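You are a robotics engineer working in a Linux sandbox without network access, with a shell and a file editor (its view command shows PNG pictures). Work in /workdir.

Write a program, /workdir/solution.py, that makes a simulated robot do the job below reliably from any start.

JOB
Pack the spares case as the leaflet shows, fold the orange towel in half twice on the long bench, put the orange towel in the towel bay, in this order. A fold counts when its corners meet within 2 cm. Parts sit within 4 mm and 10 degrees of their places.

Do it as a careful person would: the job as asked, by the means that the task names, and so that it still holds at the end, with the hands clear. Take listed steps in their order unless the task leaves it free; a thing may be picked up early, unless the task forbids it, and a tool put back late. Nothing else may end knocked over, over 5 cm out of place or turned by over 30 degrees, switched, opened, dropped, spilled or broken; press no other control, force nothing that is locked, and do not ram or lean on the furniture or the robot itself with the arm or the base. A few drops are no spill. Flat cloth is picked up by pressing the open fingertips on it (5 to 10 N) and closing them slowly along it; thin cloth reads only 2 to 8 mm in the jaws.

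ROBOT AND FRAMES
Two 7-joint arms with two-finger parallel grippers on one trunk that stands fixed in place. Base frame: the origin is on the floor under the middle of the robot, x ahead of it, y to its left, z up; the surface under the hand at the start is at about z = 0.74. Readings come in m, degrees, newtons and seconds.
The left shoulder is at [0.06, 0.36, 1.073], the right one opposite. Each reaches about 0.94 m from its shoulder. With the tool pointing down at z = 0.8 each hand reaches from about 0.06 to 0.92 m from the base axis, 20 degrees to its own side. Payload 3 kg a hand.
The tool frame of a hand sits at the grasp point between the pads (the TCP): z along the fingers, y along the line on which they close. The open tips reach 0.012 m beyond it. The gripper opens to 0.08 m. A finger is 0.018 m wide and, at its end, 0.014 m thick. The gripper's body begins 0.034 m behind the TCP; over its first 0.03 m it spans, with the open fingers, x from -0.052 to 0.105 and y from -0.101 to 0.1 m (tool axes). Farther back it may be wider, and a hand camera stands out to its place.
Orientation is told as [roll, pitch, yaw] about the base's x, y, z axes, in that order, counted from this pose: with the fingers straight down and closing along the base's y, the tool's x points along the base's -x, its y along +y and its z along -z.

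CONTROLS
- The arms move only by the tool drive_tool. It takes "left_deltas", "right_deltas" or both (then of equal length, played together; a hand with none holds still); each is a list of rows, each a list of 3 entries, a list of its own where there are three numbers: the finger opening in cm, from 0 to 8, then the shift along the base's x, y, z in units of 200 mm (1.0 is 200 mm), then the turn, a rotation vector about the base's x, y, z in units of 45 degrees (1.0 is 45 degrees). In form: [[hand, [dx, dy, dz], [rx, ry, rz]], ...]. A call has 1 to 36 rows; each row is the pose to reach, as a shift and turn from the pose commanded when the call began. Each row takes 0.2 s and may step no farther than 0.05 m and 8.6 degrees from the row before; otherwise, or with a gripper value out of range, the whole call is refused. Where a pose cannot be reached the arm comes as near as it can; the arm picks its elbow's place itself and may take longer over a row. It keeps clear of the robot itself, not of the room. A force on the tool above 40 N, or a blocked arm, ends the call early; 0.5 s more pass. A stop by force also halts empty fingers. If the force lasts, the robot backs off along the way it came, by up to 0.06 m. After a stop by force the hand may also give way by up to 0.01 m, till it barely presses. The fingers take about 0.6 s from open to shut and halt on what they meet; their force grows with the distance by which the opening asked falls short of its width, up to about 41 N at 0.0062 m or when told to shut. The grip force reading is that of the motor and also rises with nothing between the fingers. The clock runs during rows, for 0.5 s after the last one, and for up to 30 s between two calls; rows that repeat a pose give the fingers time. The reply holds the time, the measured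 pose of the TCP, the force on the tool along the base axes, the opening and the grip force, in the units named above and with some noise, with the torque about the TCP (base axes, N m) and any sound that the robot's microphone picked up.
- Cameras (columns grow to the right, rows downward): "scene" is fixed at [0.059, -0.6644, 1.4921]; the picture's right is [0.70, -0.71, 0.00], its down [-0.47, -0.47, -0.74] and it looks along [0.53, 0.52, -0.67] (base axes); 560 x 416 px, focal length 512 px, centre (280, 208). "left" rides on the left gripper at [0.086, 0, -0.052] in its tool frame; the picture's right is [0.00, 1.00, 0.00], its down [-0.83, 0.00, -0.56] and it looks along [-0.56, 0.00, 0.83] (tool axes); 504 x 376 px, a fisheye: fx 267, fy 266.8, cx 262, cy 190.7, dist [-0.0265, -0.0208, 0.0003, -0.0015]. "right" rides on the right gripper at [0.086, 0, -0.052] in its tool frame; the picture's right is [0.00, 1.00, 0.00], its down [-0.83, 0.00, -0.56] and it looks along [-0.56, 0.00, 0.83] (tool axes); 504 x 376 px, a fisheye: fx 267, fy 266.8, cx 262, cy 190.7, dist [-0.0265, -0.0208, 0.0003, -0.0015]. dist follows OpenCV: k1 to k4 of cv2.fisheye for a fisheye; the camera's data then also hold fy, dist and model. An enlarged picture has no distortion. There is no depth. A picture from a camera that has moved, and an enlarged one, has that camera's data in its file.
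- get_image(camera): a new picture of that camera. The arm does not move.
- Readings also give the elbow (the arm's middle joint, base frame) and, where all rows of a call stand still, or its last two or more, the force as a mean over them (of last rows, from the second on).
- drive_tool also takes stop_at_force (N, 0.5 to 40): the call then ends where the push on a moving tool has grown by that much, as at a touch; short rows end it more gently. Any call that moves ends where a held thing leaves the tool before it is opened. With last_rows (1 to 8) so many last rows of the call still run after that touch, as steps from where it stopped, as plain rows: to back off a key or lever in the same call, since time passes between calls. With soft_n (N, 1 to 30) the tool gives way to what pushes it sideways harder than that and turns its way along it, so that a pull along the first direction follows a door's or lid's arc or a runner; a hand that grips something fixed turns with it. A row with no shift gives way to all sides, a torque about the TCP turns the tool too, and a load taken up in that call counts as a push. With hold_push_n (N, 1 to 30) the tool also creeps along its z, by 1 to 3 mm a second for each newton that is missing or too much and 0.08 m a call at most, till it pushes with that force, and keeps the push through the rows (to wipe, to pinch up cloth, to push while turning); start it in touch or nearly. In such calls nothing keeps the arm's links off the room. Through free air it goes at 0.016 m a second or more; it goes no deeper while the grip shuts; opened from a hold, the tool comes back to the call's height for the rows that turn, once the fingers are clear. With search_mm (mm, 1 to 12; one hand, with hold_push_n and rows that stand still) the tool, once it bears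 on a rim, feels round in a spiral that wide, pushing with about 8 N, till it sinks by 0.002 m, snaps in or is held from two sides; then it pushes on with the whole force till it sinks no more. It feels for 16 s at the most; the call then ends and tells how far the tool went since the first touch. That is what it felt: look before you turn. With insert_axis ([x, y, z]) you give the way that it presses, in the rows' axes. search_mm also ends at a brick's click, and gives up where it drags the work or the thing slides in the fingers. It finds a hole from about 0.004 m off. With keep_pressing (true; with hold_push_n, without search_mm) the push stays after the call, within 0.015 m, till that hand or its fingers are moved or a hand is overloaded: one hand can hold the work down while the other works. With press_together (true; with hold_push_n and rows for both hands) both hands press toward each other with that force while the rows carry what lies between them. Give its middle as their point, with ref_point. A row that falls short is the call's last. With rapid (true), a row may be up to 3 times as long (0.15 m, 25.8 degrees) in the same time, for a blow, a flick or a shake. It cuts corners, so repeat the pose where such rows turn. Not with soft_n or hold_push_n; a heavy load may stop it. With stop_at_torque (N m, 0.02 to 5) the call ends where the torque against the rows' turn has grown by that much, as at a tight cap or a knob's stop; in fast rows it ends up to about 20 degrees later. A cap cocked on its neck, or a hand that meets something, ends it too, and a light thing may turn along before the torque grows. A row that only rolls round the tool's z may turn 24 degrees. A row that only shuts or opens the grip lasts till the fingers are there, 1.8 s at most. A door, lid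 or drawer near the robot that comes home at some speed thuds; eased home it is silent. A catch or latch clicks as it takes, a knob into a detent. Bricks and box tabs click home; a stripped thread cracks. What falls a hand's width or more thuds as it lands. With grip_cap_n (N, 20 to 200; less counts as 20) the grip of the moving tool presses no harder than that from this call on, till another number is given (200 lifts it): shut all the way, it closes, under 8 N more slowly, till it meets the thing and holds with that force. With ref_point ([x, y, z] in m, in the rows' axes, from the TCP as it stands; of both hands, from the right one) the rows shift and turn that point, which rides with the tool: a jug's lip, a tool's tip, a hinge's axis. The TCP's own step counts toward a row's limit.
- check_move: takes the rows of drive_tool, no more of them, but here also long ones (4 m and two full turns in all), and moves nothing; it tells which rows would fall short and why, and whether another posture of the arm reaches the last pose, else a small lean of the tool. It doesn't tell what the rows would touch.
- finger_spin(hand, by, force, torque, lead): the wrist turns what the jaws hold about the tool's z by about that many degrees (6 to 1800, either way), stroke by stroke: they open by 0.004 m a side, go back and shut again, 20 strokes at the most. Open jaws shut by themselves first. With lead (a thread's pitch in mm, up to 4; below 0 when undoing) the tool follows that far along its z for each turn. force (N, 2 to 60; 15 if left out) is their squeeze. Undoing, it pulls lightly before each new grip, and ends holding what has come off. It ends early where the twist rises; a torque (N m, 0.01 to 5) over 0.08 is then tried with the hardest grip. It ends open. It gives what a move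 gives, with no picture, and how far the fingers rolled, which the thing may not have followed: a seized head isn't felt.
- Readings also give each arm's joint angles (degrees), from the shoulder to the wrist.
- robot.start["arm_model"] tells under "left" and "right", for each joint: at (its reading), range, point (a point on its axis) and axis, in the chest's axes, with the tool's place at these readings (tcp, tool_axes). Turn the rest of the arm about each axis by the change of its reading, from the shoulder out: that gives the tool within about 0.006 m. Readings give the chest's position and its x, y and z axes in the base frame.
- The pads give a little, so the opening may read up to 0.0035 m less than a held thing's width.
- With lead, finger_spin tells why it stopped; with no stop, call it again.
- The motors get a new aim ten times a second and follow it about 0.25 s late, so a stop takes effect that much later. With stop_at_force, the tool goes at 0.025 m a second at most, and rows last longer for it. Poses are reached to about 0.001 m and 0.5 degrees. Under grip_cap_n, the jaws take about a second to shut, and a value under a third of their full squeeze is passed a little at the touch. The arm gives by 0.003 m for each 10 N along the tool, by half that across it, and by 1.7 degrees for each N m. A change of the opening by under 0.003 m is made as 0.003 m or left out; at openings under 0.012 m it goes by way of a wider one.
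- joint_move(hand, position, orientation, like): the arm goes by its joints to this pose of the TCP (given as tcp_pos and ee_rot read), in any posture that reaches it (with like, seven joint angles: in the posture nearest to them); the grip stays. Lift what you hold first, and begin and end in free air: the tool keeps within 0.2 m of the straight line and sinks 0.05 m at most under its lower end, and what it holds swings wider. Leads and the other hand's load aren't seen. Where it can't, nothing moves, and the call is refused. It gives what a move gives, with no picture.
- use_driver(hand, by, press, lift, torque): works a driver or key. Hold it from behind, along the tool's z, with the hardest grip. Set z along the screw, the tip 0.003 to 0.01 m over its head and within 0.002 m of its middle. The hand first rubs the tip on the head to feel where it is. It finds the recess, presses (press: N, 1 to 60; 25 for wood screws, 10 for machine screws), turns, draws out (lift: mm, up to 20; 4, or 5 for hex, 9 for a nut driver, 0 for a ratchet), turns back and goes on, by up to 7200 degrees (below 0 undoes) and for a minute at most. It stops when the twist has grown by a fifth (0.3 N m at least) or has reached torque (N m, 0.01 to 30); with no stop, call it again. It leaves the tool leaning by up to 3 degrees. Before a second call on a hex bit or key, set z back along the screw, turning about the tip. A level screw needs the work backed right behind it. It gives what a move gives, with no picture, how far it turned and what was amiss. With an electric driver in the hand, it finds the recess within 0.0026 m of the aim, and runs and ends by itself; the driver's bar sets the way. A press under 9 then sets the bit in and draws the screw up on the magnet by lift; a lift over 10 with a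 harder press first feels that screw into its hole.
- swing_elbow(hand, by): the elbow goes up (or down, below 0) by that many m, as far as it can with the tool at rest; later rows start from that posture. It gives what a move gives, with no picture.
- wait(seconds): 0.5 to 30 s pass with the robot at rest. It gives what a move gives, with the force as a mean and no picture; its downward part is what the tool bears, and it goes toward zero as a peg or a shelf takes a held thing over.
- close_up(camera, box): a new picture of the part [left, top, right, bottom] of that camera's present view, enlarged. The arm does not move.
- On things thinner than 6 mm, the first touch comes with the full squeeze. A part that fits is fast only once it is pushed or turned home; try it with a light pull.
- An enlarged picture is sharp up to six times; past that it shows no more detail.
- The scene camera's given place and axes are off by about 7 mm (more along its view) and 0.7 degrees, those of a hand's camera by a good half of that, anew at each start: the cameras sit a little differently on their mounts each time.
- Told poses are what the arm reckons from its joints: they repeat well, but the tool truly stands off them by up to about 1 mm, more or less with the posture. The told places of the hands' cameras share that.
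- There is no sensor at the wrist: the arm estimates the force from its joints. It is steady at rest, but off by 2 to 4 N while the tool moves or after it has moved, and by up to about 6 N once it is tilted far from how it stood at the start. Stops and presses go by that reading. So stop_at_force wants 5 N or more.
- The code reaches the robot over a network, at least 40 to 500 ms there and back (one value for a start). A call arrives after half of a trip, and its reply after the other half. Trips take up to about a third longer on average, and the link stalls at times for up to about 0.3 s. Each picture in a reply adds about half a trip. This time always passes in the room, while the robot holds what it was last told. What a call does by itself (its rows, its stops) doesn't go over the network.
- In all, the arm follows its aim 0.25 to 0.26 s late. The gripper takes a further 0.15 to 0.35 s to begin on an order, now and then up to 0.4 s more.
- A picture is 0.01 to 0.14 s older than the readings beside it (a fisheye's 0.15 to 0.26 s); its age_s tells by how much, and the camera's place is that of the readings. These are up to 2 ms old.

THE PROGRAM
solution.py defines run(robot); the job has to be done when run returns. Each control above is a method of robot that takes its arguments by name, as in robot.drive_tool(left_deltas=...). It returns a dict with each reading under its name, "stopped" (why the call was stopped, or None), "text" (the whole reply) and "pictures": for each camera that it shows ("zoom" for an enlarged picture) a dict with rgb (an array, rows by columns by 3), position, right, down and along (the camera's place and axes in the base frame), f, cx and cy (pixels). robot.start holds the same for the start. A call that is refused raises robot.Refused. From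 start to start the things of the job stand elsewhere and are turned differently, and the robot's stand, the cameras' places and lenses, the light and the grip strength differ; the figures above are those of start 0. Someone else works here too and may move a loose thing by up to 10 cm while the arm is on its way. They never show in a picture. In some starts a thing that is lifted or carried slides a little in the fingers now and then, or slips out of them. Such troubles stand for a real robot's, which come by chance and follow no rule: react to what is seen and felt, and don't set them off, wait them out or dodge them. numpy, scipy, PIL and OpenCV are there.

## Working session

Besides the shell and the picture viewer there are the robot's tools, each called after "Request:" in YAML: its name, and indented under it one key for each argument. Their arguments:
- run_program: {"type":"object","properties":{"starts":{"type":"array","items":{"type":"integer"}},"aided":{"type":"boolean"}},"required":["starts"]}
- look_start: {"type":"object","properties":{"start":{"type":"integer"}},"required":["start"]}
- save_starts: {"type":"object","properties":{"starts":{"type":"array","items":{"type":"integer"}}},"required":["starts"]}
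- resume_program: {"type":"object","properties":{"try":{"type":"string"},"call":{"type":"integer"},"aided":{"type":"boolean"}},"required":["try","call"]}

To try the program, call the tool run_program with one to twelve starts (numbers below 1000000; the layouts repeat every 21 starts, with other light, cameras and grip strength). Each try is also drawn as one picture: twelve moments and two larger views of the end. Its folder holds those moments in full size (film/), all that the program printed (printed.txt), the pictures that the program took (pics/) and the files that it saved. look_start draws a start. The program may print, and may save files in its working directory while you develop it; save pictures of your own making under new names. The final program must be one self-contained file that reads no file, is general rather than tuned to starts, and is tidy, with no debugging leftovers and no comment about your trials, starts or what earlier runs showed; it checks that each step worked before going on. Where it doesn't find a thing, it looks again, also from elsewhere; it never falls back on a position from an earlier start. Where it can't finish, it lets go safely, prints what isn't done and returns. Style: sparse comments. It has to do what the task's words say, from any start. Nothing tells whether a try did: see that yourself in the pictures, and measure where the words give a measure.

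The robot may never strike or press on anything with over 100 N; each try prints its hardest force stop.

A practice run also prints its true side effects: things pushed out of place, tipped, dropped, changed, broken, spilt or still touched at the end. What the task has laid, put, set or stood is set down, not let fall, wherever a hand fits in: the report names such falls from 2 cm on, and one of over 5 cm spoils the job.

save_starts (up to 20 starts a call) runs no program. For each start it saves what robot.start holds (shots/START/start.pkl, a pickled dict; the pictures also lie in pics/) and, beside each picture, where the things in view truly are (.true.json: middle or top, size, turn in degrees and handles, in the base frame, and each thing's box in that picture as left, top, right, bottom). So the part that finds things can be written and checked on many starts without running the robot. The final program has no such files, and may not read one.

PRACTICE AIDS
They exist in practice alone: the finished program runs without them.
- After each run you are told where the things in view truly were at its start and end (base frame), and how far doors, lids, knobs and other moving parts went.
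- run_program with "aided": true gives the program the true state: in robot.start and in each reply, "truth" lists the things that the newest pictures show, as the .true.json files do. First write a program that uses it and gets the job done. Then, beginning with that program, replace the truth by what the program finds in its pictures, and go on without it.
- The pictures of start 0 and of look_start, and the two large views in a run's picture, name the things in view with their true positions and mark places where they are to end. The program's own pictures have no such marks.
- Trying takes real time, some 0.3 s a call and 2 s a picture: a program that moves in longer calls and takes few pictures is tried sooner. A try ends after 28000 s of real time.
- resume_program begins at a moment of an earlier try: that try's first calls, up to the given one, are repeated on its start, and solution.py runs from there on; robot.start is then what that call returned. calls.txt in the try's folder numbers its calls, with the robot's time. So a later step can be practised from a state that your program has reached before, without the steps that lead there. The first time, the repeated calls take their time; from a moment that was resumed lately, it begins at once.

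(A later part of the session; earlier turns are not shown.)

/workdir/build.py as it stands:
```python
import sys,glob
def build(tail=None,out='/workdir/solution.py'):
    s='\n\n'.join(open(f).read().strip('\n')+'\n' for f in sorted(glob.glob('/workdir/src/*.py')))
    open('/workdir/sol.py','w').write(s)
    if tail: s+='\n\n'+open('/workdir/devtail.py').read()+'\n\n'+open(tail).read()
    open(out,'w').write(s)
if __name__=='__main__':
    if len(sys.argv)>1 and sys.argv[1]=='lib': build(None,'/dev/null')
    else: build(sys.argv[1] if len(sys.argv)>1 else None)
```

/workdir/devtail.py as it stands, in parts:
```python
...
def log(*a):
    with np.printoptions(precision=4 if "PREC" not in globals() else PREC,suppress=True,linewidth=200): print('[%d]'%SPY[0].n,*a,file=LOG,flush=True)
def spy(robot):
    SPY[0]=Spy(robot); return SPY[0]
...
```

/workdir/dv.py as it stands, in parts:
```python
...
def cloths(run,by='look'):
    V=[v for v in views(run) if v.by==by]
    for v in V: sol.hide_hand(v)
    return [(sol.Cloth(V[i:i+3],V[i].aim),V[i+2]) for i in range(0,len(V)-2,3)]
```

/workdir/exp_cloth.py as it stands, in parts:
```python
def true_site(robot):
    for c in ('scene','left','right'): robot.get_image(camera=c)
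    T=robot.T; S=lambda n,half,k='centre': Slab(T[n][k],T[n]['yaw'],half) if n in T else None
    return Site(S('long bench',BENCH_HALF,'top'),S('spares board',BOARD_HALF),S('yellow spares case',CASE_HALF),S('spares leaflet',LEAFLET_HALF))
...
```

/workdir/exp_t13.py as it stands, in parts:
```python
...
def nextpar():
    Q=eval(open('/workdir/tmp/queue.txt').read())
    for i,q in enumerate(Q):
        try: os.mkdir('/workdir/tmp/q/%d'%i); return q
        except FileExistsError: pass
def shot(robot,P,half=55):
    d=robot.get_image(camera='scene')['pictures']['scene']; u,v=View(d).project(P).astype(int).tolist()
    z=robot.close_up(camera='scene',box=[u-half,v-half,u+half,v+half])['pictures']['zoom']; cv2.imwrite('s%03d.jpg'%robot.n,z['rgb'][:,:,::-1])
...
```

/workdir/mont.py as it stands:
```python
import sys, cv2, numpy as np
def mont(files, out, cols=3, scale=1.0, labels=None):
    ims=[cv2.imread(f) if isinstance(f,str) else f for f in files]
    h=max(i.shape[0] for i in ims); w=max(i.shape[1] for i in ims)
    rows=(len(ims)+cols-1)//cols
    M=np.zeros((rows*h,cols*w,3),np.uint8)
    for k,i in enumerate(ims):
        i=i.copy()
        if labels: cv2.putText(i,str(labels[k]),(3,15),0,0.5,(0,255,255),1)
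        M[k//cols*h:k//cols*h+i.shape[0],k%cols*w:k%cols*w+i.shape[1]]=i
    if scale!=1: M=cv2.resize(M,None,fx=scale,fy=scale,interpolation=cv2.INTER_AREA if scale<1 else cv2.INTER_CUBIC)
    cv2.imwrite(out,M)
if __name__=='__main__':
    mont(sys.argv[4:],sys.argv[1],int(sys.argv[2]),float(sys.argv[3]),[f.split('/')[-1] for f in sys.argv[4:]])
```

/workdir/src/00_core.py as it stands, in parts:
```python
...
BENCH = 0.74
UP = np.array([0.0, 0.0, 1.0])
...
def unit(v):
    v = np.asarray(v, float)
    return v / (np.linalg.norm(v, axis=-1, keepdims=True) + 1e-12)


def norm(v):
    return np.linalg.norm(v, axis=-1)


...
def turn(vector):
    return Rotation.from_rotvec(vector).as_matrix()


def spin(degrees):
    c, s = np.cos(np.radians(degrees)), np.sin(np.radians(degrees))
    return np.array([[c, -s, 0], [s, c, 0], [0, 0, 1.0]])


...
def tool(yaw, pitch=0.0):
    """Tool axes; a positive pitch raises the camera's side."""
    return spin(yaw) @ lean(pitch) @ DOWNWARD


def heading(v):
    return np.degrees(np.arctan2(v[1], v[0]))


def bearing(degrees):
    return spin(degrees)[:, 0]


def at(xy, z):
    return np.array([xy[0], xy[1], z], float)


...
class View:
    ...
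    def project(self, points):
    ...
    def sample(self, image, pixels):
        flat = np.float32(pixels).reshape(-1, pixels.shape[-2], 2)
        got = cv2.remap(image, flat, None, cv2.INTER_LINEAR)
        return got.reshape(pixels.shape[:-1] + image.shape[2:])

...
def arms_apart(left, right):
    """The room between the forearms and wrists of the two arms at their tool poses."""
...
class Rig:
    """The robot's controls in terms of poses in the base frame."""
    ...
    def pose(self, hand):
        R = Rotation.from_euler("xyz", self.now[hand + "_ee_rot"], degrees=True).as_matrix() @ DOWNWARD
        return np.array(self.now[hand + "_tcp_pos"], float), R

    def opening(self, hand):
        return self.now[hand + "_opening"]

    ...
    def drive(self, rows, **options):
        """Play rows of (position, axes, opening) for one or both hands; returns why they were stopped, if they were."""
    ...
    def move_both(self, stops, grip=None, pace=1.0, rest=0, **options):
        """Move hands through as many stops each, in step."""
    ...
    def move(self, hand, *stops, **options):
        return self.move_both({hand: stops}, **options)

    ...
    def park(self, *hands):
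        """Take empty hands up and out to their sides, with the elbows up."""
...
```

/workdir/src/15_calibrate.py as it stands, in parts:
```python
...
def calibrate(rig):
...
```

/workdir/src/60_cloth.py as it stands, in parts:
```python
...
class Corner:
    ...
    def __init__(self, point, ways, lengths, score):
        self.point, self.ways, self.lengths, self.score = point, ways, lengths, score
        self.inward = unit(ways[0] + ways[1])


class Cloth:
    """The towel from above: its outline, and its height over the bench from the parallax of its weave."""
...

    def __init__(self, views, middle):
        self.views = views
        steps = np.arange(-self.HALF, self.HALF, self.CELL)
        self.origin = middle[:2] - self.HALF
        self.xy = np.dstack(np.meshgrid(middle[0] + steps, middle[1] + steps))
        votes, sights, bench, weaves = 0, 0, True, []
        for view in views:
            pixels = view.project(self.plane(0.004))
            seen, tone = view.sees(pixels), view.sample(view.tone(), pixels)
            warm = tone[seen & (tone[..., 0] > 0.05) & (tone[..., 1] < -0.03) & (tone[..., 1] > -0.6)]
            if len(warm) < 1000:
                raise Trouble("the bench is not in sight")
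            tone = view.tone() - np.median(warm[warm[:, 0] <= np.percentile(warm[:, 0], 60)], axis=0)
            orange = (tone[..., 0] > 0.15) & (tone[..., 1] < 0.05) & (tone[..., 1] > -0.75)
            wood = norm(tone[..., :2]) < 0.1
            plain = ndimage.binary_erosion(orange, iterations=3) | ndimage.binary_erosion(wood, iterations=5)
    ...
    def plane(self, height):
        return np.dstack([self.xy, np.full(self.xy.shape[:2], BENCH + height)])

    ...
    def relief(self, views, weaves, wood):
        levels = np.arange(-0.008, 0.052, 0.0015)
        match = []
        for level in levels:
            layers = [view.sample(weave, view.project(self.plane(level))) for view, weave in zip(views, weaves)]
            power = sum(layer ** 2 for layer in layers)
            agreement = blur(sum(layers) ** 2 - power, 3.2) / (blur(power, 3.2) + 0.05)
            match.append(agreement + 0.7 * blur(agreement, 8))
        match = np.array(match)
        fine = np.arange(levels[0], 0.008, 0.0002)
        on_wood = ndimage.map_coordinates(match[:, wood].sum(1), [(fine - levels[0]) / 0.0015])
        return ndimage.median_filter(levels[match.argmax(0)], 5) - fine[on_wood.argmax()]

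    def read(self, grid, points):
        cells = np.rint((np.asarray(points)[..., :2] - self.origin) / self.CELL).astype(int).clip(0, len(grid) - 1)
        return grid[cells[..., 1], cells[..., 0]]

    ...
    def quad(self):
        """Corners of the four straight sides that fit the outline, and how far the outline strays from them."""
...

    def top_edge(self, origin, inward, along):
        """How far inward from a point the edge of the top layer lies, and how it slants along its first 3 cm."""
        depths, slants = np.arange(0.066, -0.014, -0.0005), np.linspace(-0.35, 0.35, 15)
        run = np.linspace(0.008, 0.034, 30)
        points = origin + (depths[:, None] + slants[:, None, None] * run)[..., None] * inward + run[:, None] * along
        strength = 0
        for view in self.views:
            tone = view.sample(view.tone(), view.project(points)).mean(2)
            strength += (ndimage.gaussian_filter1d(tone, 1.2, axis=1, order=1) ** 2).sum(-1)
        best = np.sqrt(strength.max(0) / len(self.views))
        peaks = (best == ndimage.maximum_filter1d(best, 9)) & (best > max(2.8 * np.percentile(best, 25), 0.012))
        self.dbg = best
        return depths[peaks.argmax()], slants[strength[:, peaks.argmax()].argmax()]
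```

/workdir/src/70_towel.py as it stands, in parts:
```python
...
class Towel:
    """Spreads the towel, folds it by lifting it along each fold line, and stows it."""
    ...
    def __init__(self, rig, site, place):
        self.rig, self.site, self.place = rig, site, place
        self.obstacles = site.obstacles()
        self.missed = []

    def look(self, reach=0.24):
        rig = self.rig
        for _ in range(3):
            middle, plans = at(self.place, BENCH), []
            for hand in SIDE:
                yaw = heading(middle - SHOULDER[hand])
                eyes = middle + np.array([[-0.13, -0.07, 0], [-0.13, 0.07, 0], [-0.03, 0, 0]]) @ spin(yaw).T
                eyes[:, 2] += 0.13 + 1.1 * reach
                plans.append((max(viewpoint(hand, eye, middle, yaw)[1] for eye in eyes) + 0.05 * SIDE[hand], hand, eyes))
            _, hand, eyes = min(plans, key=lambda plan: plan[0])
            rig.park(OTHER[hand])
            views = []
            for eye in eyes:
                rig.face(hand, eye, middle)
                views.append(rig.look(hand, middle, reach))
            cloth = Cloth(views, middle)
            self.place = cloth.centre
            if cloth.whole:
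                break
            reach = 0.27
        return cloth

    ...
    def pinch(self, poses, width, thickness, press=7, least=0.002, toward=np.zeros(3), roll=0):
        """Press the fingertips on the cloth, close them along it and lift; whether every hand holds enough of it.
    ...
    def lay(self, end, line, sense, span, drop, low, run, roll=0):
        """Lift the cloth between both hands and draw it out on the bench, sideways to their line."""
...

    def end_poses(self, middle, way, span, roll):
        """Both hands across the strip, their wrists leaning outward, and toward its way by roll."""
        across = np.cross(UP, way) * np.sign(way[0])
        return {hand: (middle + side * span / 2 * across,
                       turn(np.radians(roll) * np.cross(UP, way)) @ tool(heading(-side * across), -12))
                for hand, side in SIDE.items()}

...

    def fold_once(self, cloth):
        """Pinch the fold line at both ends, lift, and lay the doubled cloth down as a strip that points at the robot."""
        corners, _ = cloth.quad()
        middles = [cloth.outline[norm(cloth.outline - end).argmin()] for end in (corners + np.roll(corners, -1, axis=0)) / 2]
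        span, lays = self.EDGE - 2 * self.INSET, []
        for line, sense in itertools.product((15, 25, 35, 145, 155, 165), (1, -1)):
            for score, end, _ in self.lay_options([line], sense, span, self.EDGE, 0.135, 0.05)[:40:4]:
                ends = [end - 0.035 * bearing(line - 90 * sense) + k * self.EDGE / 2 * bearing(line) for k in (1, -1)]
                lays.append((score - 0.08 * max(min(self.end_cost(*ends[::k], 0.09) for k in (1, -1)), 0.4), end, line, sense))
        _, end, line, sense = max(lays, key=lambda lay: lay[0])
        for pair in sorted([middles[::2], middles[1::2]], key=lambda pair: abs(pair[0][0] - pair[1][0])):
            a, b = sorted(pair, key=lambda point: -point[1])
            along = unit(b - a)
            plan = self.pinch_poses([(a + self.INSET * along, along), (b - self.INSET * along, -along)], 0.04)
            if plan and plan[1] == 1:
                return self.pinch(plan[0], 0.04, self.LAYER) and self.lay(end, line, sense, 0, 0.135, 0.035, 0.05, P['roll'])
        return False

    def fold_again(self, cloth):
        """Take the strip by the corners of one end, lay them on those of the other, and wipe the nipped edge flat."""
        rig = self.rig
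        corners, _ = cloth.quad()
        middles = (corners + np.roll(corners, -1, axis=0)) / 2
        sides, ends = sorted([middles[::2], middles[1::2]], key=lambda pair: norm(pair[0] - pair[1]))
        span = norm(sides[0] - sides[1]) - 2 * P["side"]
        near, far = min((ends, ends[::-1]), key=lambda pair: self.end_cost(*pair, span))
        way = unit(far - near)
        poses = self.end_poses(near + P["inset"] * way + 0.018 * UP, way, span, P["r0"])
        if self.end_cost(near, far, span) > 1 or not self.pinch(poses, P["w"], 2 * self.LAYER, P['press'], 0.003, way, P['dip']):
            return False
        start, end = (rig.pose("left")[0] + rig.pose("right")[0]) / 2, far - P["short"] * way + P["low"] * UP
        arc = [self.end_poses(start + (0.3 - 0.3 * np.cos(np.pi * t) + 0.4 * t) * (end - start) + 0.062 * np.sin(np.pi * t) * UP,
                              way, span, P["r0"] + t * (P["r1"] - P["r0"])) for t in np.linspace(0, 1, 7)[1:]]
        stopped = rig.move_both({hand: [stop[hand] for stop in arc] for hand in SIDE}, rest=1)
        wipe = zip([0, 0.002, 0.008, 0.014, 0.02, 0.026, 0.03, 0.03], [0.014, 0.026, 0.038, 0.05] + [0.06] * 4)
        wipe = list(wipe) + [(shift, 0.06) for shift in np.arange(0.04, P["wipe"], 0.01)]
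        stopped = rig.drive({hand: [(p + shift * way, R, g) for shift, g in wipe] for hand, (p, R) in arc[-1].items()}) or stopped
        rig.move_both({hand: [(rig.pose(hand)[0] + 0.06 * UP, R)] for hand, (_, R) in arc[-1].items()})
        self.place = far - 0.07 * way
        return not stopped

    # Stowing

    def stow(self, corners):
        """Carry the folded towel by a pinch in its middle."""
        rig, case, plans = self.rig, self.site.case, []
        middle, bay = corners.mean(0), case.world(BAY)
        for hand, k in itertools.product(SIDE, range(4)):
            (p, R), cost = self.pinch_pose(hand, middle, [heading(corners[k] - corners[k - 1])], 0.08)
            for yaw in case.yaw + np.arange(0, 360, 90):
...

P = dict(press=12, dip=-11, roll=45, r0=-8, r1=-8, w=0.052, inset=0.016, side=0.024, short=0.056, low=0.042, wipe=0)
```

```bash
cd /workdir && cat runs/045_start9/log.txt | cut -c1-200; python3 - <<'E'
s=open('src/60_cloth.py').read()
s=s.replace('def __init__(self, views, middle):','def __init__(self, views, middle, level):').replace("self.plane(0.004)","self.plane(level)")
s=s.replace('''        for level in levels:
            layers = [view.sample(weave, view.project(self.plane(level)))''','''        for level in levels:
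            layers = [view.sample(weave, view.project(self.plane(level)))''')
i=s.index('    def top_edge')
s=s[:i]+'''    def top_edge(self, origin, inward, along):
        """How far inward from a point the edge of the top layer lies: the first line met on the way out."""
        depths, slants = np.arange(0.07, -0.014, -0.0005), np.linspace(-0.35, 0.35, 15)
        run = np.linspace(0.008, 0.034, 30)
        points = origin + (depths[:, None] + slants[:, None, None] * run)[..., None] * inward + run[:, None] * along
        strength = 0
        for view in self.views:
            tone = view.sample(view.tone(), view.project(points)).mean(2)
            strength += (ndimage.gaussian_filter1d(tone, 1.2, axis=1, order=1) ** 2).sum(-1)
        best = np.sqrt(strength.max(0) / len(self.views))
        peaks = (best == ndimage.maximum_filter1d(best, 13)) & (best > 0.026)
        return depths[peaks.argmax()]
'''
open('src/60_cloth.py','w').write(s)

s=open('src/70_towel.py').read()
s=s.replace('''    def look(self, reach=0.24):
        rig = self.rig
''','''    def look(self, layers=1):
        rig, reach = self.rig, {1: 0.24, 2: 0.2, 4: 0.15}[layers]
''').replace("cloth = Cloth(views, middle)","cloth = Cloth(views, middle, 0.7 * layers * self.LAYER)")
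s=s.replace('''        self.missed = []

''','''        self.missed = []
        self.open_side = self.open_end = None

''',1)
a=s.index('    def end_poses'); b=s.index('    def fold_once')
s=s[:a]+'''    def end_poses(self, middle, way, span):
        """Both hands across the strip, their wrists leaning outward and a little back from its way."""
        across = np.cross(UP, way) * np.sign(way[0])
        return {hand: (middle + side * span / 2 * across,
                       turn(np.radians(-8) * np.cross(UP, way)) @ tool(heading(-side * across), -12))
                for hand, side in SIDE.items()}

    def end_cost(self, near, far, span):
        """The cost of turning one end of a strip over onto the other."""
        way, cost = unit(far - near), 0
        for middle in (near + 0.018 * UP, (near + far) / 2 + 0.11 * UP, far + 0.02 * way + 0.045 * UP):
            poses = self.end_poses(middle, way, span)
            cost = max(cost, 0.85 - arms_apart(*poses.values()) / 0.1,
                       *[self.cost(hand, p[None], R[None], 0.06)[0] for hand, (p, R) in poses.items()])
        return cost

'''+s[b:]
s=s.replace('''        _, end, line, sense = max(lays, key=lambda lay: lay[0])
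''','''        _, end, line, sense = max(lays, key=lambda lay: lay[0])
        self.open_side = -bearing(line - 90 * sense)
''').replace("P['roll'])","45)")
a=s.index('    def fold_again'); b=s.index('    # Stowing')
s=s[:a]+'''    def let_flop(self, poses, way, width):
        """Open the jaws while moving on, so that the nipped edge falls forward."""
        rig = self.rig
        openings = np.r_[np.linspace(0.014, width, 5), width, width]
        shifts = np.r_[0, 0.55 * (openings[:-1] - 0.008)]
        stopped = rig.drive({hand: [(p + shift * way, R, g) for shift, g in zip(shifts, openings)]
                             for hand, (p, R) in poses.items()})
        rig.move_both({hand: [(rig.pose(hand)[0] + 0.06 * UP, R)] for hand, (_, R) in poses.items()})
        return not stopped

    def fold_again(self, cloth):
        """Take the strip by the corners of one end and lay them on those of the other."""
        rig = self.rig
        corners, _ = cloth.quad()
        middles = (corners + np.roll(corners, -1, axis=0)) / 2
        sides, ends = sorted([middles[::2], middles[1::2]], key=lambda pair: norm(pair[0] - pair[1]))
        span = max(norm(sides[0] - sides[1]) - 0.048, 0.09)
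        near, far = min((ends, ends[::-1]), key=lambda pair: self.end_cost(*pair, span))
        way = self.open_end = unit(far - near)
        poses = self.end_poses(near + 0.012 * way + 0.018 * UP, way, span)
        if self.end_cost(near, far, span) > 1 or not self.pinch(poses, 0.05, 2 * self.LAYER, 12, 0.003, way, -11):
            return False
        start, end = (rig.pose("left")[0] + rig.pose("right")[0]) / 2, far - 0.051 * way + 0.042 * UP
        t = np.linspace(0, 1, 7)[1:, None]
        arc = start + (0.3 - 0.3 * np.cos(np.pi * t) + 0.4 * t) * (end - start) + 0.062 * np.sin(np.pi * t) * UP
        arc = [self.end_poses(middle, way, span) for middle in arc]
        stopped = rig.move_both({hand: [stop[hand] for stop in arc] for hand in SIDE}, rest=1)
        self.place = far - 0.07 * way
        return self.let_flop(arc[-1], way, 0.06) and not stopped

    def top_corner(self, cloth):
        """The corner where the four tips lie, the two ways in from it, and how far along each the top tip lies."""
        corners, _ = cloth.quad()
        k = np.argmax(corners @ (self.open_side + self.open_end))
        back, across = sorted(unit(corners[[k - 1, k - 3]] - corners[k]), key=lambda way: way @ self.open_end)
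        top = corners[k] + 4 * self.LAYER * UP
        short = cloth.top_edge(top + 0.006 * across, back, across)
        return corners[k], back, across, short, cloth.top_edge(top + short * back, across, back)

    def tug(self, corner, back, across, short, aside):
        """The outer layer has the longer way round the fold: nip its edge and draw it forward."""
        spot = corner + (short + 0.009) * back + (max(aside, 0) + 0.027) * across + 0.018 * UP
        options = [(hand, turn(np.radians(-7) * np.cross(UP, back)) @ tool(heading(sign * across)))
                   for hand in SIDE for sign in (1, -1)]
        hand, R = min(options, key=lambda option: self.cost(option[0], spot[None], option[1][None], 0.04)[0])
        if self.pinch({hand: (spot, R)}, 0.04, 4 * self.LAYER, 7, 0.002, back):
            end = at(spot - (short - P["less"]) * back - np.clip(aside - 0.002, 0, 0.012) * across, BENCH + 0.044)
            self.rig.move(hand, (end, R), pace=0.2, rest=1)
            self.let_flop({hand: (end, R)}, -back, 0.044)

'''+s[b:]
s=s[:s.index('P = dict')]+'P = dict(less=0.009)\n'
open('src/70_towel.py','w').write(s)
s=open('dv.py').read()
s=s.replace("sol.Cloth(V[i:i+3],V[i].aim)","sol.Cloth(V[i:i+3],V[i].aim,.0042*{.24:1,.27:1,.2:2}.get(V[i].radius,4))")
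open('dv.py','w').write(s)
E
cat > exp_t21.py <<'E'
exec(open('/workdir/exp_t13.py').read())
def run(robot):
    robot=spy(robot); rig=Rig(robot); calibrate(rig); site=true_site(robot)
    tw=Towel(rig,site,np.array(robot.T['orange towel']['centre'])); tw.open_end=unit([-.968,-.2506,0]); tw.open_side=-np.cross(UP,tw.open_end)
    for k in range(3):
        c=tw.look(4); o,a,b,d,e=tw.top_corner(c); T=np.array(robot.T['orange towel']['own_corners'])
        log('top',d,e,np.round(np.c_[(T-o)@a,(T-o)@b,T[:,2]-.74]*1000).tolist(),'MAX',norm(T[:,None,:2]-T[:,:2]).max())
        if np.hypot(d,e)<.013 or k==2: break
        tw.tug(o,a,b,d,e)
E
cat exp_t13.py; python3 build.py exp_t21.py; tail -3 runs/044_start9/calls.txt | cut -c1-150
```

```text
[6] {'w': 0.04, 'gap': 0.006, 'side': 0.025, 'roll': -7, 'press': 7, 'comp': 1, 'extra': 0, 'low': 0.044}
[11] before (0 0 3) (0 -1 9) (0 -3 18) (-31 -3 21) MAX 32 0.0597
[17] pinch {'left': [0.436, 0.025, 0.758]} True [0.003]
[19] pinched (-11 -1 3) (-14 -2 9) (-11 -3 15) (-60 -5 56) MAX 49 0.003
[24] pulled (-11 -1 3) (-13 -2 9) (-10 -3 15) (-27 -4 52) MAX 17 0.0032
[30] end (-11 -1 3) (-13 -2 9) (-10 -3 15) (-23 -8 25) MAX 14 0.0443
[34] before (-11 -1 3) (-13 -2 9) (-10 -3 15) (-23 -8 25) MAX 14 0.0443
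[40] pinch {'left': [0.427, 0.028, 0.758]} True [0.0054]
[42] pinched (-17 -1 3) (-20 -2 9) (-36 7 20) (-49 -10 61) MAX 32 0.0054
[47] pulled (-12 -1 3) (-15 -2 9) (-23 7 14) (-37 -9 55) MAX 26 0.0054
[53] end (-12 -1 3) (-15 -3 9) (-12 -8 15) (-26 -11 25) MAX 17 0.0443
exec(open('/workdir/exp_cloth.py').read())
import os
def nextpar():
    Q=eval(open('/workdir/tmp/queue.txt').read())
    for i,q in enumerate(Q):
        try: os.mkdir('/workdir/tmp/q/%d'%i); return q
        except FileExistsError: pass
def shot(robot,P,half=55):
    d=robot.get_image(camera='scene')['pictures']['scene']; u,v=View(d).project(P).astype(int).tolist()
    z=robot.close_up(camera='scene',box=[u-half,v-half,u+half,v+half])['pictures']['zoom']; cv2.imwrite('s%03d.jpg'%robot.n,z['rgb'][:,:,::-1])
def run(robot):
    robot=spy(robot); rig=Rig(robot); site=true_site(robot)
    tw=Towel(rig,site,np.array(robot.T['orange towel']['centre']))
    q=nextpar(); P.update(q); log('par',q)
    c=tw.look(.2)
    d=rig.drive; k=[0]
    def d2(rows,**o):
        r=d(rows,**o)
        if 'hold_push_n' in o or k[0]:
            k[0]+=1
            if k[0] in(1,3,4): shot(robot,c.centre+.03*UP); C=np.array(robot.T['orange towel']['own_corners']); log(k[0],(C*1000).round().tolist(),rig.pose('right')[0])
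        return r
    rig.drive=d2
    tw.fold_again(c); rig.drive=d; c2=tw.look(.16); shot(robot,c.centre+.03*UP)
158 359.4 s drive_tool
159 359.6 s get_image
160 360.0 s close_up
```

```bash
cd /workdir && sed -i 's/(short + 0.009) \* back/(short + 0.011) * back/; s/less=0.009/less=0.002/' src/70_towel.py && python3 build.py exp_t21.py
```

```text
(no output)
```

Request:
resume_program:
  try: "044_start9"
  call: 158
  aided: true

```text
start 9: the program ran to its end; ended at 452 s after 52 calls; force stops 0; side effects: none; picture: runs/046_start9/film.png
truly, at the start (base frame, m): yellow spares case middle [0.558, -0.391, 0.755], turned 151.0 degrees; green grease pot middle [0.566, 0.243, 0.764], turned -78.0 degrees; orange seal pot middle [0.381, 0.262, 0.768], turned 109.0 degrees; blue line spool middle [0.468, 0.208, 0.758], turned 162.0 degrees; teal defog bottle middle [0.602, 0.368, 0.782], turned -58.0 degrees; marker beacon middle [0.501, 0.358, 0.779], turned -4.0 degrees; black valve stopper middle [0.367, 0.369, 0.763], turned -6.0 degrees; brass valve insert middle [0.429, 0.359, 0.76], turned 31.0 degrees; pink mouthpiece middle [0.636, 0.189, 0.751], turned -3.0 degrees; purple torch battery middle [0.614, 0.323, 0.78], turned -50.0 degrees; inflator nipple middle [0.319, 0.325, 0.748], turned 18.0 degrees; orange towel middle [0.592, 0.026, 0.762], its own corners [[0.563, -0.016, 0.743], [0.512, 0.073, 0.743], [0.547, 0.085, 0.785], [0.673, -0.084, 0.743]], 29% lying open; long bench top [0.699, -0.54, 0.74], turned -90.0 degrees; towel bay top [0.519, -0.463, 0.745], turned 151.0 degrees; spares board middle [0.498, 0.3, 0.748], turned -90.0 degrees
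truly, at the end (base frame, m): yellow spares case middle [0.558, -0.391, 0.755], turned 151.0 degrees; green grease pot middle [0.566, 0.243, 0.764], turned -78.0 degrees; orange seal pot middle [0.381, 0.262, 0.768], turned 109.0 degrees; blue line spool middle [0.468, 0.208, 0.758], turned 162.0 degrees; teal defog bottle middle [0.602, 0.368, 0.782], turned -58.0 degrees; marker beacon middle [0.501, 0.358, 0.779], turned -4.0 degrees; black valve stopper middle [0.367, 0.369, 0.763], turned -6.0 degrees; brass valve insert middle [0.429, 0.359, 0.76], turned 31.0 degrees; pink mouthpiece middle [0.636, 0.189, 0.751], turned -3.0 degrees; purple torch battery middle [0.614, 0.323, 0.78], turned -50.0 degrees; inflator nipple middle [0.319, 0.325, 0.748], turned 18.0 degrees; orange towel middle [0.424, -0.016, 0.754], its own corners [[0.34, 0.023, 0.761], [0.324, 0.007, 0.743], [0.359, 0.031, 0.748], [0.358, 0.03, 0.743]], 27% lying open; long bench top [0.699, -0.54, 0.74], turned -90.0 degrees; towel bay top [0.519, -0.463, 0.745], turned 151.0 degrees; spares board middle [0.498, 0.3, 0.748], turned -90.0 degrees
```

```bash
cd /workdir && cat runs/046*/log.txt | cut -c1-220
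```

```text
[22] look [[0.416, 0.041, 0.767], [0.39, 0.038, 0.753], [0.395, 0.044, 0.749], [0.392, 0.038, 0.743]] xy [0.002  0.0067 0.0078 0.0212 0.0242 0.0262] 0.27
[22]   quad [0.1484 0.1353 0.1312 0.1349] 0.0043 0.0187 [0.0178 0.0223 0.0268] [np.float64(0.06), np.float64(0.05), np.float64(0.05), np.float64(0.04)]
[22] top 0.022499999999999964 0.0024999999999999467 [[25.0, 5.0, 27.0], [-1.0, 2.0, 13.0], [5.0, -2.0, 9.0], [1.0, 3.0, 3.0]] MAX 0.02617250465660477
[27] pinch {'left': [0.43, 0.019, 0.758]} True [0.0067]
[37] look [[0.382, 0.037, 0.776], [0.36, 0.019, 0.743], [0.395, 0.043, 0.747], [0.392, 0.038, 0.743]] xy [0.0058 0.01   0.0143 0.0284 0.0372 0.0424] 0.26
[37]   quad [0.1671 0.1405 0.1142 0.1364] 0.0199 0.0186 [0.0163 0.0238 0.0463] [np.float64(0.01), np.float64(0.05), np.float64(0.05), np.float64(0.0), np.float64(0.01)]
[37] top 0.025999999999999968 0.003999999999999948 [[30.0, 12.0, 36.0], [5.0, 16.0, 3.0], [44.0, 13.0, 7.0], [40.0, 16.0, 3.0]] MAX 0.04243819034784591
[42] pinch {'left': [0.404, 0.014, 0.758]} True [0.0078]
[52] look [[0.34, 0.023, 0.761], [0.324, 0.007, 0.743], [0.359, 0.031, 0.748], [0.358, 0.03, 0.743]] xy [0.0014 0.0193 0.0206 0.0226 0.041  0.0424] 0.27
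[52]   quad [0.1627 0.1319 0.1219 0.1369] 0.0161 0.0183 [0.0204 0.0234 0.0444] [np.float64(0.05), np.float64(0.05), np.float64(0.02)]
[52] top 0.021499999999999964 -5.551115123125783e-17 [[22.0, 6.0, 21.0], [2.0, 11.0, 3.0], [42.0, 10.0, 8.0], [41.0, 10.0, 3.0]] MAX 0.04243819034784587
```

```bash
cd /workdir && python3 - <<'E'
s=open('src/70_towel.py').read()
a=s.index('    def tug'); b=s.index('    # Stowing')
s=s[:a]+'''    def tug(self, corner, back, across, short, aside):
        """The outer layer has the longer way round the fold: nip it alone and draw it forward."""
        spot = corner + (short + P["w"] / 2 + P["inset"]) * back + (max(aside, 0) + P["side"]) * across + 0.018 * UP
        options = [(hand, tool(heading(sign * across))) for hand in SIDE for sign in (1, -1)]
        hand, R = min(options, key=lambda option: self.cost(option[0], spot[None], option[1][None], 0.04)[0])
        if self.pinch({hand: (spot, R)}, P["w"], 4 * self.LAYER, P["press"], 0.002, back):
            pull = (short - P["less"]) * back + np.clip(aside - 0.002, 0, 0.012) * across
            end = at(self.rig.pose(hand)[0] - pull, BENCH + P["low"])
            self.rig.move(hand, (end, R), pace=0.2, rest=1)
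            self.let_flop({hand: (end, R)}, -back, P["w"] + 0.006)

'''+s[b:]
s=s[:s.index('P = dict')]+'P = dict(less=0.002, w=0.04, inset=0.007, side=0.022, press=7, low=0.044)\n'
open('src/70_towel.py','w').write(s)
E
cat > exp_t21.py <<'E'
exec(open('/workdir/exp_t13.py').read())
def run(robot):
    robot=spy(robot); rig=Rig(robot); site=true_site(robot); rig.park('right'); P.update(nextpar()); log(P)
    tw=Towel(rig,site,None); way=unit([-.968,-.2506,0]); side=-np.cross(UP,way)
    def cs():
        robot.get_image(camera='scene'); robot.get_image(camera='left'); return np.array(robot.T['orange towel']['own_corners'])
    C=cs(); order=np.argsort(C[:,2]); o=at(C[order[0]],BENCH)
    def st(tag):
        C=cs()[order]; Q=(C-o)@spin(heading(way))*1000
        log(tag,' '.join('(%d %d %d)'%tuple(q) for q in Q),'MAX %d'%norm(Q[:,None,:2]-Q[:,:2]).max(),rig.opening('left')); shot(robot,o-.06*way-.06*side+.02*UP); return C
    lf=tw.let_flop
    def lf2(*a): st('pulled'); return lf(*a)
    tw.let_flop=lf2
    for k in range(2):
        C=st('before'); c=at(C[:3].mean(0),BENCH)+.002*way+.003*side
        if k and norm(C[:,None,:2]-C[:,:2]).max()<.012: return
        tw.tug(c,-way,-side,(c-C[3])@way-.001,(c-C[3])@side-.002)
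    st('end')
E
echo "[{}]" > tmp/queue.txt; rm -rf tmp/q/*; python3 build.py exp_t21.py
```

```text
(no output)
```

Request:
resume_program:
  try: "044_start9"
  call: 158
  aided: true

```text
start 9: the program ran to its end; ended at 402 s after 42 calls; force stops 0; side effects: none; picture: runs/047_start9/film.png
truly, at the start (base frame, m): yellow spares case middle [0.558, -0.391, 0.755], turned 151.0 degrees; green grease pot middle [0.566, 0.243, 0.764], turned -78.0 degrees; orange seal pot middle [0.381, 0.262, 0.768], turned 109.0 degrees; blue line spool middle [0.468, 0.208, 0.758], turned 162.0 degrees; teal defog bottle middle [0.602, 0.368, 0.782], turned -58.0 degrees; marker beacon middle [0.501, 0.358, 0.779], turned -4.0 degrees; black valve stopper middle [0.367, 0.369, 0.763], turned -6.0 degrees; brass valve insert middle [0.429, 0.359, 0.76], turned 31.0 degrees; pink mouthpiece middle [0.636, 0.189, 0.751], turned -3.0 degrees; purple torch battery middle [0.614, 0.323, 0.78], turned -50.0 degrees; inflator nipple middle [0.319, 0.325, 0.748], turned 18.0 degrees; orange towel middle [0.592, 0.026, 0.762], its own corners [[0.563, -0.016, 0.743], [0.512, 0.073, 0.743], [0.547, 0.085, 0.785], [0.673, -0.084, 0.743]], 29% lying open; long bench top [0.699, -0.54, 0.74], turned -90.0 degrees; towel bay top [0.519, -0.463, 0.745], turned 151.0 degrees; spares board middle [0.498, 0.3, 0.748], turned -90.0 degrees
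truly, at the end (base frame, m): yellow spares case middle [0.558, -0.391, 0.755], turned 151.0 degrees; green grease pot middle [0.566, 0.243, 0.764], turned -78.0 degrees; orange seal pot middle [0.381, 0.262, 0.768], turned 109.0 degrees; blue line spool middle [0.468, 0.208, 0.758], turned 162.0 degrees; teal defog bottle middle [0.602, 0.368, 0.782], turned -58.0 degrees; marker beacon middle [0.501, 0.358, 0.779], turned -4.0 degrees; black valve stopper middle [0.367, 0.369, 0.763], turned -6.0 degrees; brass valve insert middle [0.429, 0.359, 0.76], turned 31.0 degrees; pink mouthpiece middle [0.636, 0.189, 0.751], turned -3.0 degrees; purple torch battery middle [0.614, 0.323, 0.78], turned -50.0 degrees; inflator nipple middle [0.319, 0.325, 0.748], turned 18.0 degrees; orange towel middle [0.471, -0.005, 0.754], its own corners [[0.414, 0.051, 0.773], [0.418, 0.049, 0.754], [0.397, 0.047, 0.749], [0.394, 0.041, 0.743]], 26% lying open; long bench top [0.699, -0.54, 0.74], turned -90.0 degrees; towel bay top [0.519, -0.463, 0.745], turned 151.0 degrees; spares board middle [0.498, 0.3, 0.748], turned -90.0 degrees
```

```bash
cd /workdir && cat runs/047*/log.txt | cut -c1-220; python3 mont.py tmp/m.png 5 .6 runs/047*/s*.jpg
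```

```text
[6] {'less': 0.002, 'w': 0.04, 'inset': 0.007, 'side': 0.022, 'press': 7, 'low': 0.044}
[10] before (0 0 3) (-4 -5 9) (1 0 13) (-23 3 27) MAX 26 0.0599
[16] pinch {'right': [0.446, 0.028, 0.758]} True [0.0043]
[19] pulled (-2 -1 3) (-6 -5 8) (-1 0 12) (-42 0 30) MAX 40 0.0599
[25] before (-2 -1 3) (-6 -5 8) (-1 -1 13) (-20 -4 20) MAX 19 0.0599
[31] pinch {'right': [0.441, 0.034, 0.758]} True [0.0086]
[34] pulled (-2 -2 3) (-8 -8 10) (-30 -5 15) (-42 -3 31) MAX 39 0.0599
[40] end (-2 -2 3) (-7 -7 9) (-27 -4 14) (-24 -7 33) MAX 25 0.0599
```

View /workdir/tmp/m.png

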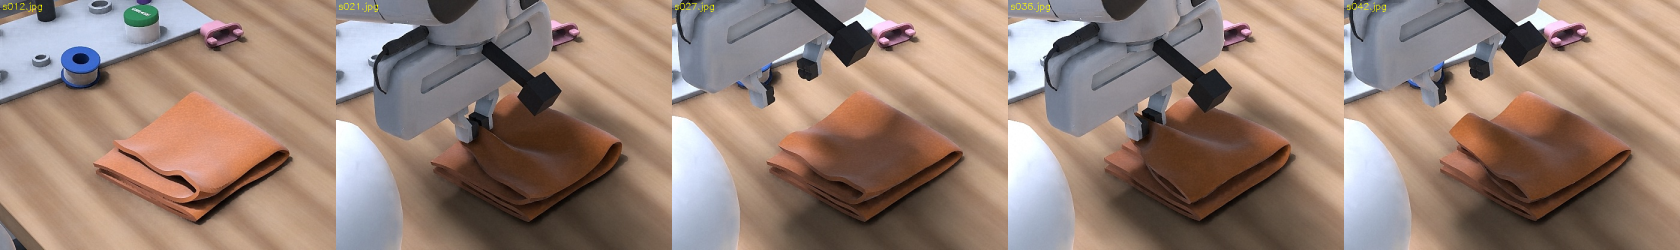

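```bash
cd /workdir && python3 - <<'E'
s=open('src/70_towel.py').read()
a=s.index('    def tug'); b=s.index('    # Stowing')
s=s[:a]+'''    def tug(self, corner, back, across, short, aside):
        """The outer layer has the longer way round the fold: nip its edge alone and draw it forward."""
        spot = corner + (short + P["w"] / 2 - P["gap"]) * back + (max(aside, 0) + P["side"]) * across + 0.018 * UP
        options = [(hand, turn(np.radians(P["roll"]) * np.cross(UP, back)) @ tool(heading(sign * across)))
                   for hand in ["left"] for sign in (1, -1)]
        hand, R = min(options, key=lambda option: self.cost(option[0], spot[None], option[1][None], 0.04)[0])
        if self.pinch({hand: (spot, R)}, P["w"], 4 * self.LAYER, P["press"], 0.002, back):
            end = at(spot - (short + P["w"] / 2 - P["gap"] - P["less"]) * back - np.clip(aside - 0.002, 0, 0.012) * across, BENCH + P["low"])
            self.rig.move(hand, (end, R), pace=0.2, rest=1)
            self.let_flop({hand: (end, R)}, -back, P["w"] + 0.006)

'''+s[b:]
s=s[:s.index('P = dict')]+'P = dict(less=0.013, w=0.04, gap=0.007, side=0.022, press=6, low=0.044, roll=-1)\n'
open('src/70_towel.py','w').write(s)
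E
echo "[{}]" > tmp/queue.txt; rm -rf tmp/q/*; python3 build.py exp_t21.py
```

```text
(no output)
```

Request:
resume_program:
  try: "044_start9"
  call: 158
  aided: true

```text
start 9: the program ran to its end; ended at 385 s after 27 calls; force stops 0; side effects: none; picture: runs/048_start9/film.png
truly, at the start (base frame, m): yellow spares case middle [0.558, -0.391, 0.755], turned 151.0 degrees; green grease pot middle [0.566, 0.243, 0.764], turned -78.0 degrees; orange seal pot middle [0.381, 0.262, 0.768], turned 109.0 degrees; blue line spool middle [0.468, 0.208, 0.758], turned 162.0 degrees; teal defog bottle middle [0.602, 0.368, 0.782], turned -58.0 degrees; marker beacon middle [0.501, 0.358, 0.779], turned -4.0 degrees; black valve stopper middle [0.367, 0.369, 0.763], turned -6.0 degrees; brass valve insert middle [0.429, 0.359, 0.76], turned 31.0 degrees; pink mouthpiece middle [0.636, 0.189, 0.751], turned -3.0 degrees; purple torch battery middle [0.614, 0.323, 0.78], turned -50.0 degrees; inflator nipple middle [0.319, 0.325, 0.748], turned 18.0 degrees; orange towel middle [0.592, 0.026, 0.762], its own corners [[0.563, -0.016, 0.743], [0.512, 0.073, 0.743], [0.547, 0.085, 0.785], [0.673, -0.084, 0.743]], 29% lying open; long bench top [0.699, -0.54, 0.74], turned -90.0 degrees; towel bay top [0.519, -0.463, 0.745], turned 151.0 degrees; spares board middle [0.498, 0.3, 0.748], turned -90.0 degrees
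truly, at the end (base frame, m): yellow spares case middle [0.558, -0.391, 0.755], turned 151.0 degrees; green grease pot middle [0.566, 0.243, 0.764], turned -78.0 degrees; orange seal pot middle [0.381, 0.262, 0.768], turned 109.0 degrees; blue line spool middle [0.468, 0.208, 0.758], turned 162.0 degrees; teal defog bottle middle [0.602, 0.368, 0.782], turned -58.0 degrees; marker beacon middle [0.501, 0.358, 0.779], turned -4.0 degrees; black valve stopper middle [0.367, 0.369, 0.763], turned -6.0 degrees; pink mouthpiece middle [0.636, 0.189, 0.751], turned -3.0 degrees; purple torch battery middle [0.614, 0.323, 0.78], turned -50.0 degrees; inflator nipple middle [0.319, 0.325, 0.748], turned 18.0 degrees; orange towel middle [0.454, -0.009, 0.753], its own corners [[0.386, 0.037, 0.785], [0.393, 0.044, 0.753], [0.392, 0.044, 0.747], [0.389, 0.038, 0.743]], 27% lying open; long bench top [0.699, -0.54, 0.74], turned -90.0 degrees; towel bay top [0.519, -0.463, 0.745], turned 151.0 degrees; spares board middle [0.498, 0.3, 0.748], turned -90.0 degrees
```

```bash
cd /workdir && cat runs/048*/log.txt | cut -c1-220; python3 mont.py tmp/m.png 5 .6 runs/048*/s*.jpg
```

```text
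[6] {'less': 0.013, 'w': 0.04, 'gap': 0.007, 'side': 0.022, 'press': 6, 'low': 0.044, 'roll': -1}
[10] before (0 0 3) (-4 -5 9) (1 0 13) (-23 3 27) MAX 26 0.0599
[16] pinch {'left': [0.433, 0.025, 0.758]} True [0.0073]
[19] pulled (2 0 3) (-1 -5 7) (-1 -3 13) (-14 5 60) MAX 18 0.0073
[25] before (2 0 3) (-1 -5 7) (-2 -5 13) (6 0 45) MAX 9 0.0456
```

View /workdir/tmp/m.png

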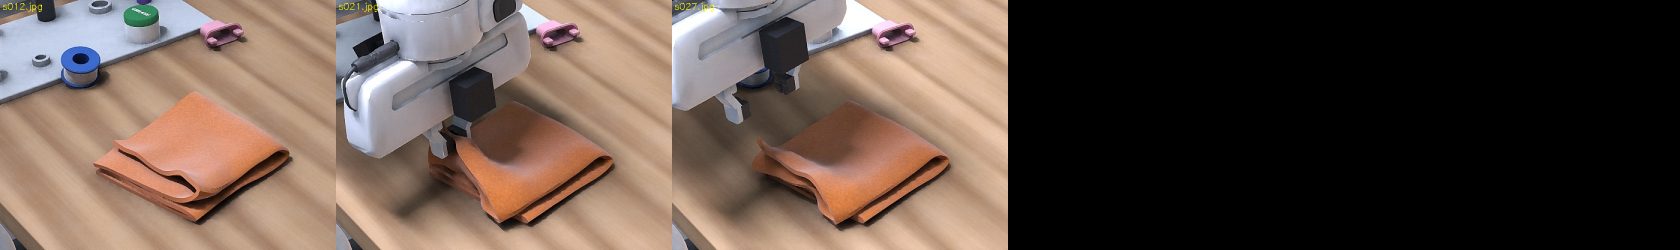

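```bash
cd /workdir && echo "[{'less':.024},{'less':.024}]" > tmp/queue.txt; rm -rf tmp/q/*; sed -i 's/<.012: return/<.017: return/' exp_t21.py; python3 build.py exp_t21.py
```

```text
(no output)
```

Request:
resume_program:
  try: "044_start9"
  call: 158
  aided: true

```text
start 9: the program ran to its end; ended at 402 s after 42 calls; force stops 0; side effects: none; picture: runs/049_start9/film.png
truly, at the start (base frame, m): yellow spares case middle [0.558, -0.391, 0.755], turned 151.0 degrees; green grease pot middle [0.566, 0.243, 0.764], turned -78.0 degrees; orange seal pot middle [0.381, 0.262, 0.768], turned 109.0 degrees; blue line spool middle [0.468, 0.208, 0.758], turned 162.0 degrees; teal defog bottle middle [0.602, 0.368, 0.782], turned -58.0 degrees; marker beacon middle [0.501, 0.358, 0.779], turned -4.0 degrees; black valve stopper middle [0.367, 0.369, 0.763], turned -6.0 degrees; brass valve insert middle [0.429, 0.359, 0.76], turned 31.0 degrees; pink mouthpiece middle [0.636, 0.189, 0.751], turned -3.0 degrees; purple torch battery middle [0.614, 0.323, 0.78], turned -50.0 degrees; inflator nipple middle [0.319, 0.325, 0.748], turned 18.0 degrees; orange towel middle [0.592, 0.026, 0.762], its own corners [[0.563, -0.016, 0.743], [0.512, 0.073, 0.743], [0.547, 0.085, 0.785], [0.673, -0.084, 0.743]], 29% lying open; long bench top [0.699, -0.54, 0.74], turned -90.0 degrees; towel bay top [0.519, -0.463, 0.745], turned 151.0 degrees; spares board middle [0.498, 0.3, 0.748], turned -90.0 degrees
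truly, at the end (base frame, m): yellow spares case middle [0.558, -0.391, 0.755], turned 151.0 degrees; green grease pot middle [0.566, 0.243, 0.764], turned -78.0 degrees; orange seal pot middle [0.381, 0.262, 0.768], turned 109.0 degrees; blue line spool middle [0.468, 0.208, 0.758], turned 162.0 degrees; teal defog bottle middle [0.602, 0.368, 0.782], turned -58.0 degrees; marker beacon middle [0.501, 0.358, 0.779], turned -4.0 degrees; black valve stopper middle [0.367, 0.369, 0.763], turned -6.0 degrees; brass valve insert middle [0.429, 0.359, 0.76], turned 31.0 degrees; pink mouthpiece middle [0.636, 0.189, 0.751], turned -3.0 degrees; purple torch battery middle [0.614, 0.323, 0.78], turned -50.0 degrees; inflator nipple middle [0.319, 0.325, 0.748], turned 18.0 degrees; orange towel middle [0.461, -0.007, 0.754], its own corners [[0.395, 0.046, 0.784], [0.406, 0.047, 0.753], [0.396, 0.044, 0.748], [0.397, 0.042, 0.743]], 26% lying open; long bench top [0.699, -0.54, 0.74], turned -90.0 degrees; towel bay top [0.519, -0.463, 0.745], turned 151.0 degrees; spares board middle [0.498, 0.3, 0.748], turned -90.0 degrees
```

Request:
resume_program:
  try: "043_start9"
  call: 149
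  aided: true

```text
start 9: the program ran to its end; ended at 383 s after 43 calls; force stops 0; side effects: none; picture: runs/050_start9/film.png
truly, at the start (base frame, m): yellow spares case middle [0.558, -0.391, 0.755], turned 151.0 degrees; green grease pot middle [0.566, 0.243, 0.764], turned -78.0 degrees; orange seal pot middle [0.381, 0.262, 0.768], turned 109.0 degrees; blue line spool middle [0.468, 0.208, 0.758], turned 162.0 degrees; teal defog bottle middle [0.602, 0.368, 0.782], turned -58.0 degrees; marker beacon middle [0.501, 0.358, 0.779], turned -4.0 degrees; black valve stopper middle [0.367, 0.369, 0.763], turned -6.0 degrees; brass valve insert middle [0.429, 0.359, 0.76], turned 31.0 degrees; pink mouthpiece middle [0.636, 0.189, 0.751], turned -3.0 degrees; purple torch battery middle [0.614, 0.323, 0.78], turned -50.0 degrees; inflator nipple middle [0.319, 0.325, 0.748], turned 18.0 degrees; orange towel middle [0.592, 0.026, 0.762], its own corners [[0.563, -0.016, 0.743], [0.512, 0.073, 0.743], [0.547, 0.085, 0.785], [0.673, -0.084, 0.743]], 29% lying open; long bench top [0.699, -0.54, 0.74], turned -90.0 degrees; towel bay top [0.519, -0.463, 0.745], turned 151.0 degrees; spares board middle [0.498, 0.3, 0.748], turned -90.0 degrees
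truly, at the end (base frame, m): yellow spares case middle [0.558, -0.391, 0.755], turned 151.0 degrees; green grease pot middle [0.566, 0.243, 0.764], turned -78.0 degrees; orange seal pot middle [0.381, 0.262, 0.768], turned 109.0 degrees; blue line spool middle [0.468, 0.208, 0.758], turned 162.0 degrees; teal defog bottle middle [0.602, 0.368, 0.782], turned -58.0 degrees; marker beacon middle [0.501, 0.358, 0.779], turned -4.0 degrees; black valve stopper middle [0.367, 0.369, 0.763], turned -6.0 degrees; pink mouthpiece middle [0.636, 0.189, 0.751], turned -3.0 degrees; purple torch battery middle [0.614, 0.323, 0.78], turned -50.0 degrees; inflator nipple middle [0.319, 0.325, 0.748], turned 18.0 degrees; orange towel middle [0.466, -0.009, 0.753], its own corners [[0.399, 0.045, 0.761], [0.384, 0.032, 0.755], [0.386, 0.033, 0.749], [0.385, 0.031, 0.743]], 27% lying open; long bench top [0.699, -0.54, 0.74], turned -90.0 degrees; towel bay top [0.519, -0.463, 0.745], turned 151.0 degrees; spares board middle [0.498, 0.3, 0.748], turned -90.0 degrees
```

```bash
cd /workdir && cat runs/049*/log.txt runs/050*/log.txt | cut -c1-220; python3 mont.py tmp/m.png 5 .6 runs/049*/s*.jpg runs/050*/s*.jpg
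```

```text
[6] {'less': 0.024, 'w': 0.04, 'gap': 0.007, 'side': 0.022, 'press': 6, 'low': 0.044, 'roll': -1}
[10] before (0 0 3) (-4 -5 9) (1 0 13) (-23 3 27) MAX 26 0.0599
[16] pinch {'left': [0.433, 0.025, 0.758]} True [0.0081]
[19] pulled (0 -1 3) (-4 -6 10) (-24 -1 14) (-25 6 65) MAX 27 0.0081
[25] before (0 -1 3) (-4 -6 9) (-21 -4 14) (-5 1 53) MAX 22 0.0462
[31] pinch {'left': [0.415, 0.022, 0.758]} True [0.0081]
[34] pulled (-4 -1 4) (-16 -6 28) (-29 -1 29) (-27 -2 64) MAX 24 0.0081
[40] end (-5 -2 3) (-5 -4 8) (-15 -5 13) (-4 -6 44) MAX 11 0.0462
[7] {'less': 0.024, 'w': 0.04, 'gap': 0.007, 'side': 0.022, 'press': 6, 'low': 0.044, 'roll': -1}
[11] before (0 0 3) (0 -1 9) (0 -3 18) (-31 -3 21) MAX 32 0.0597
[17] pinch {'left': [0.436, 0.029, 0.758]} True [0.0049]
[20] pulled (1 0 3) (0 -1 9) (2 -1 15) (-20 -9 50) MAX 24 0.0049
[26] before (1 0 3) (0 -1 9) (2 -1 16) (-14 -8 20) MAX 18 0.0462
[32] pinch {'left': [0.419, 0.024, 0.758]} True [0.0038]
[35] pulled (4 2 3) (3 1 9) (5 1 15) (-20 -11 52) MAX 29 0.0038
[41] end (4 2 3) (3 1 9) (5 1 15) (-12 -7 21) MAX 19 0.0459
```

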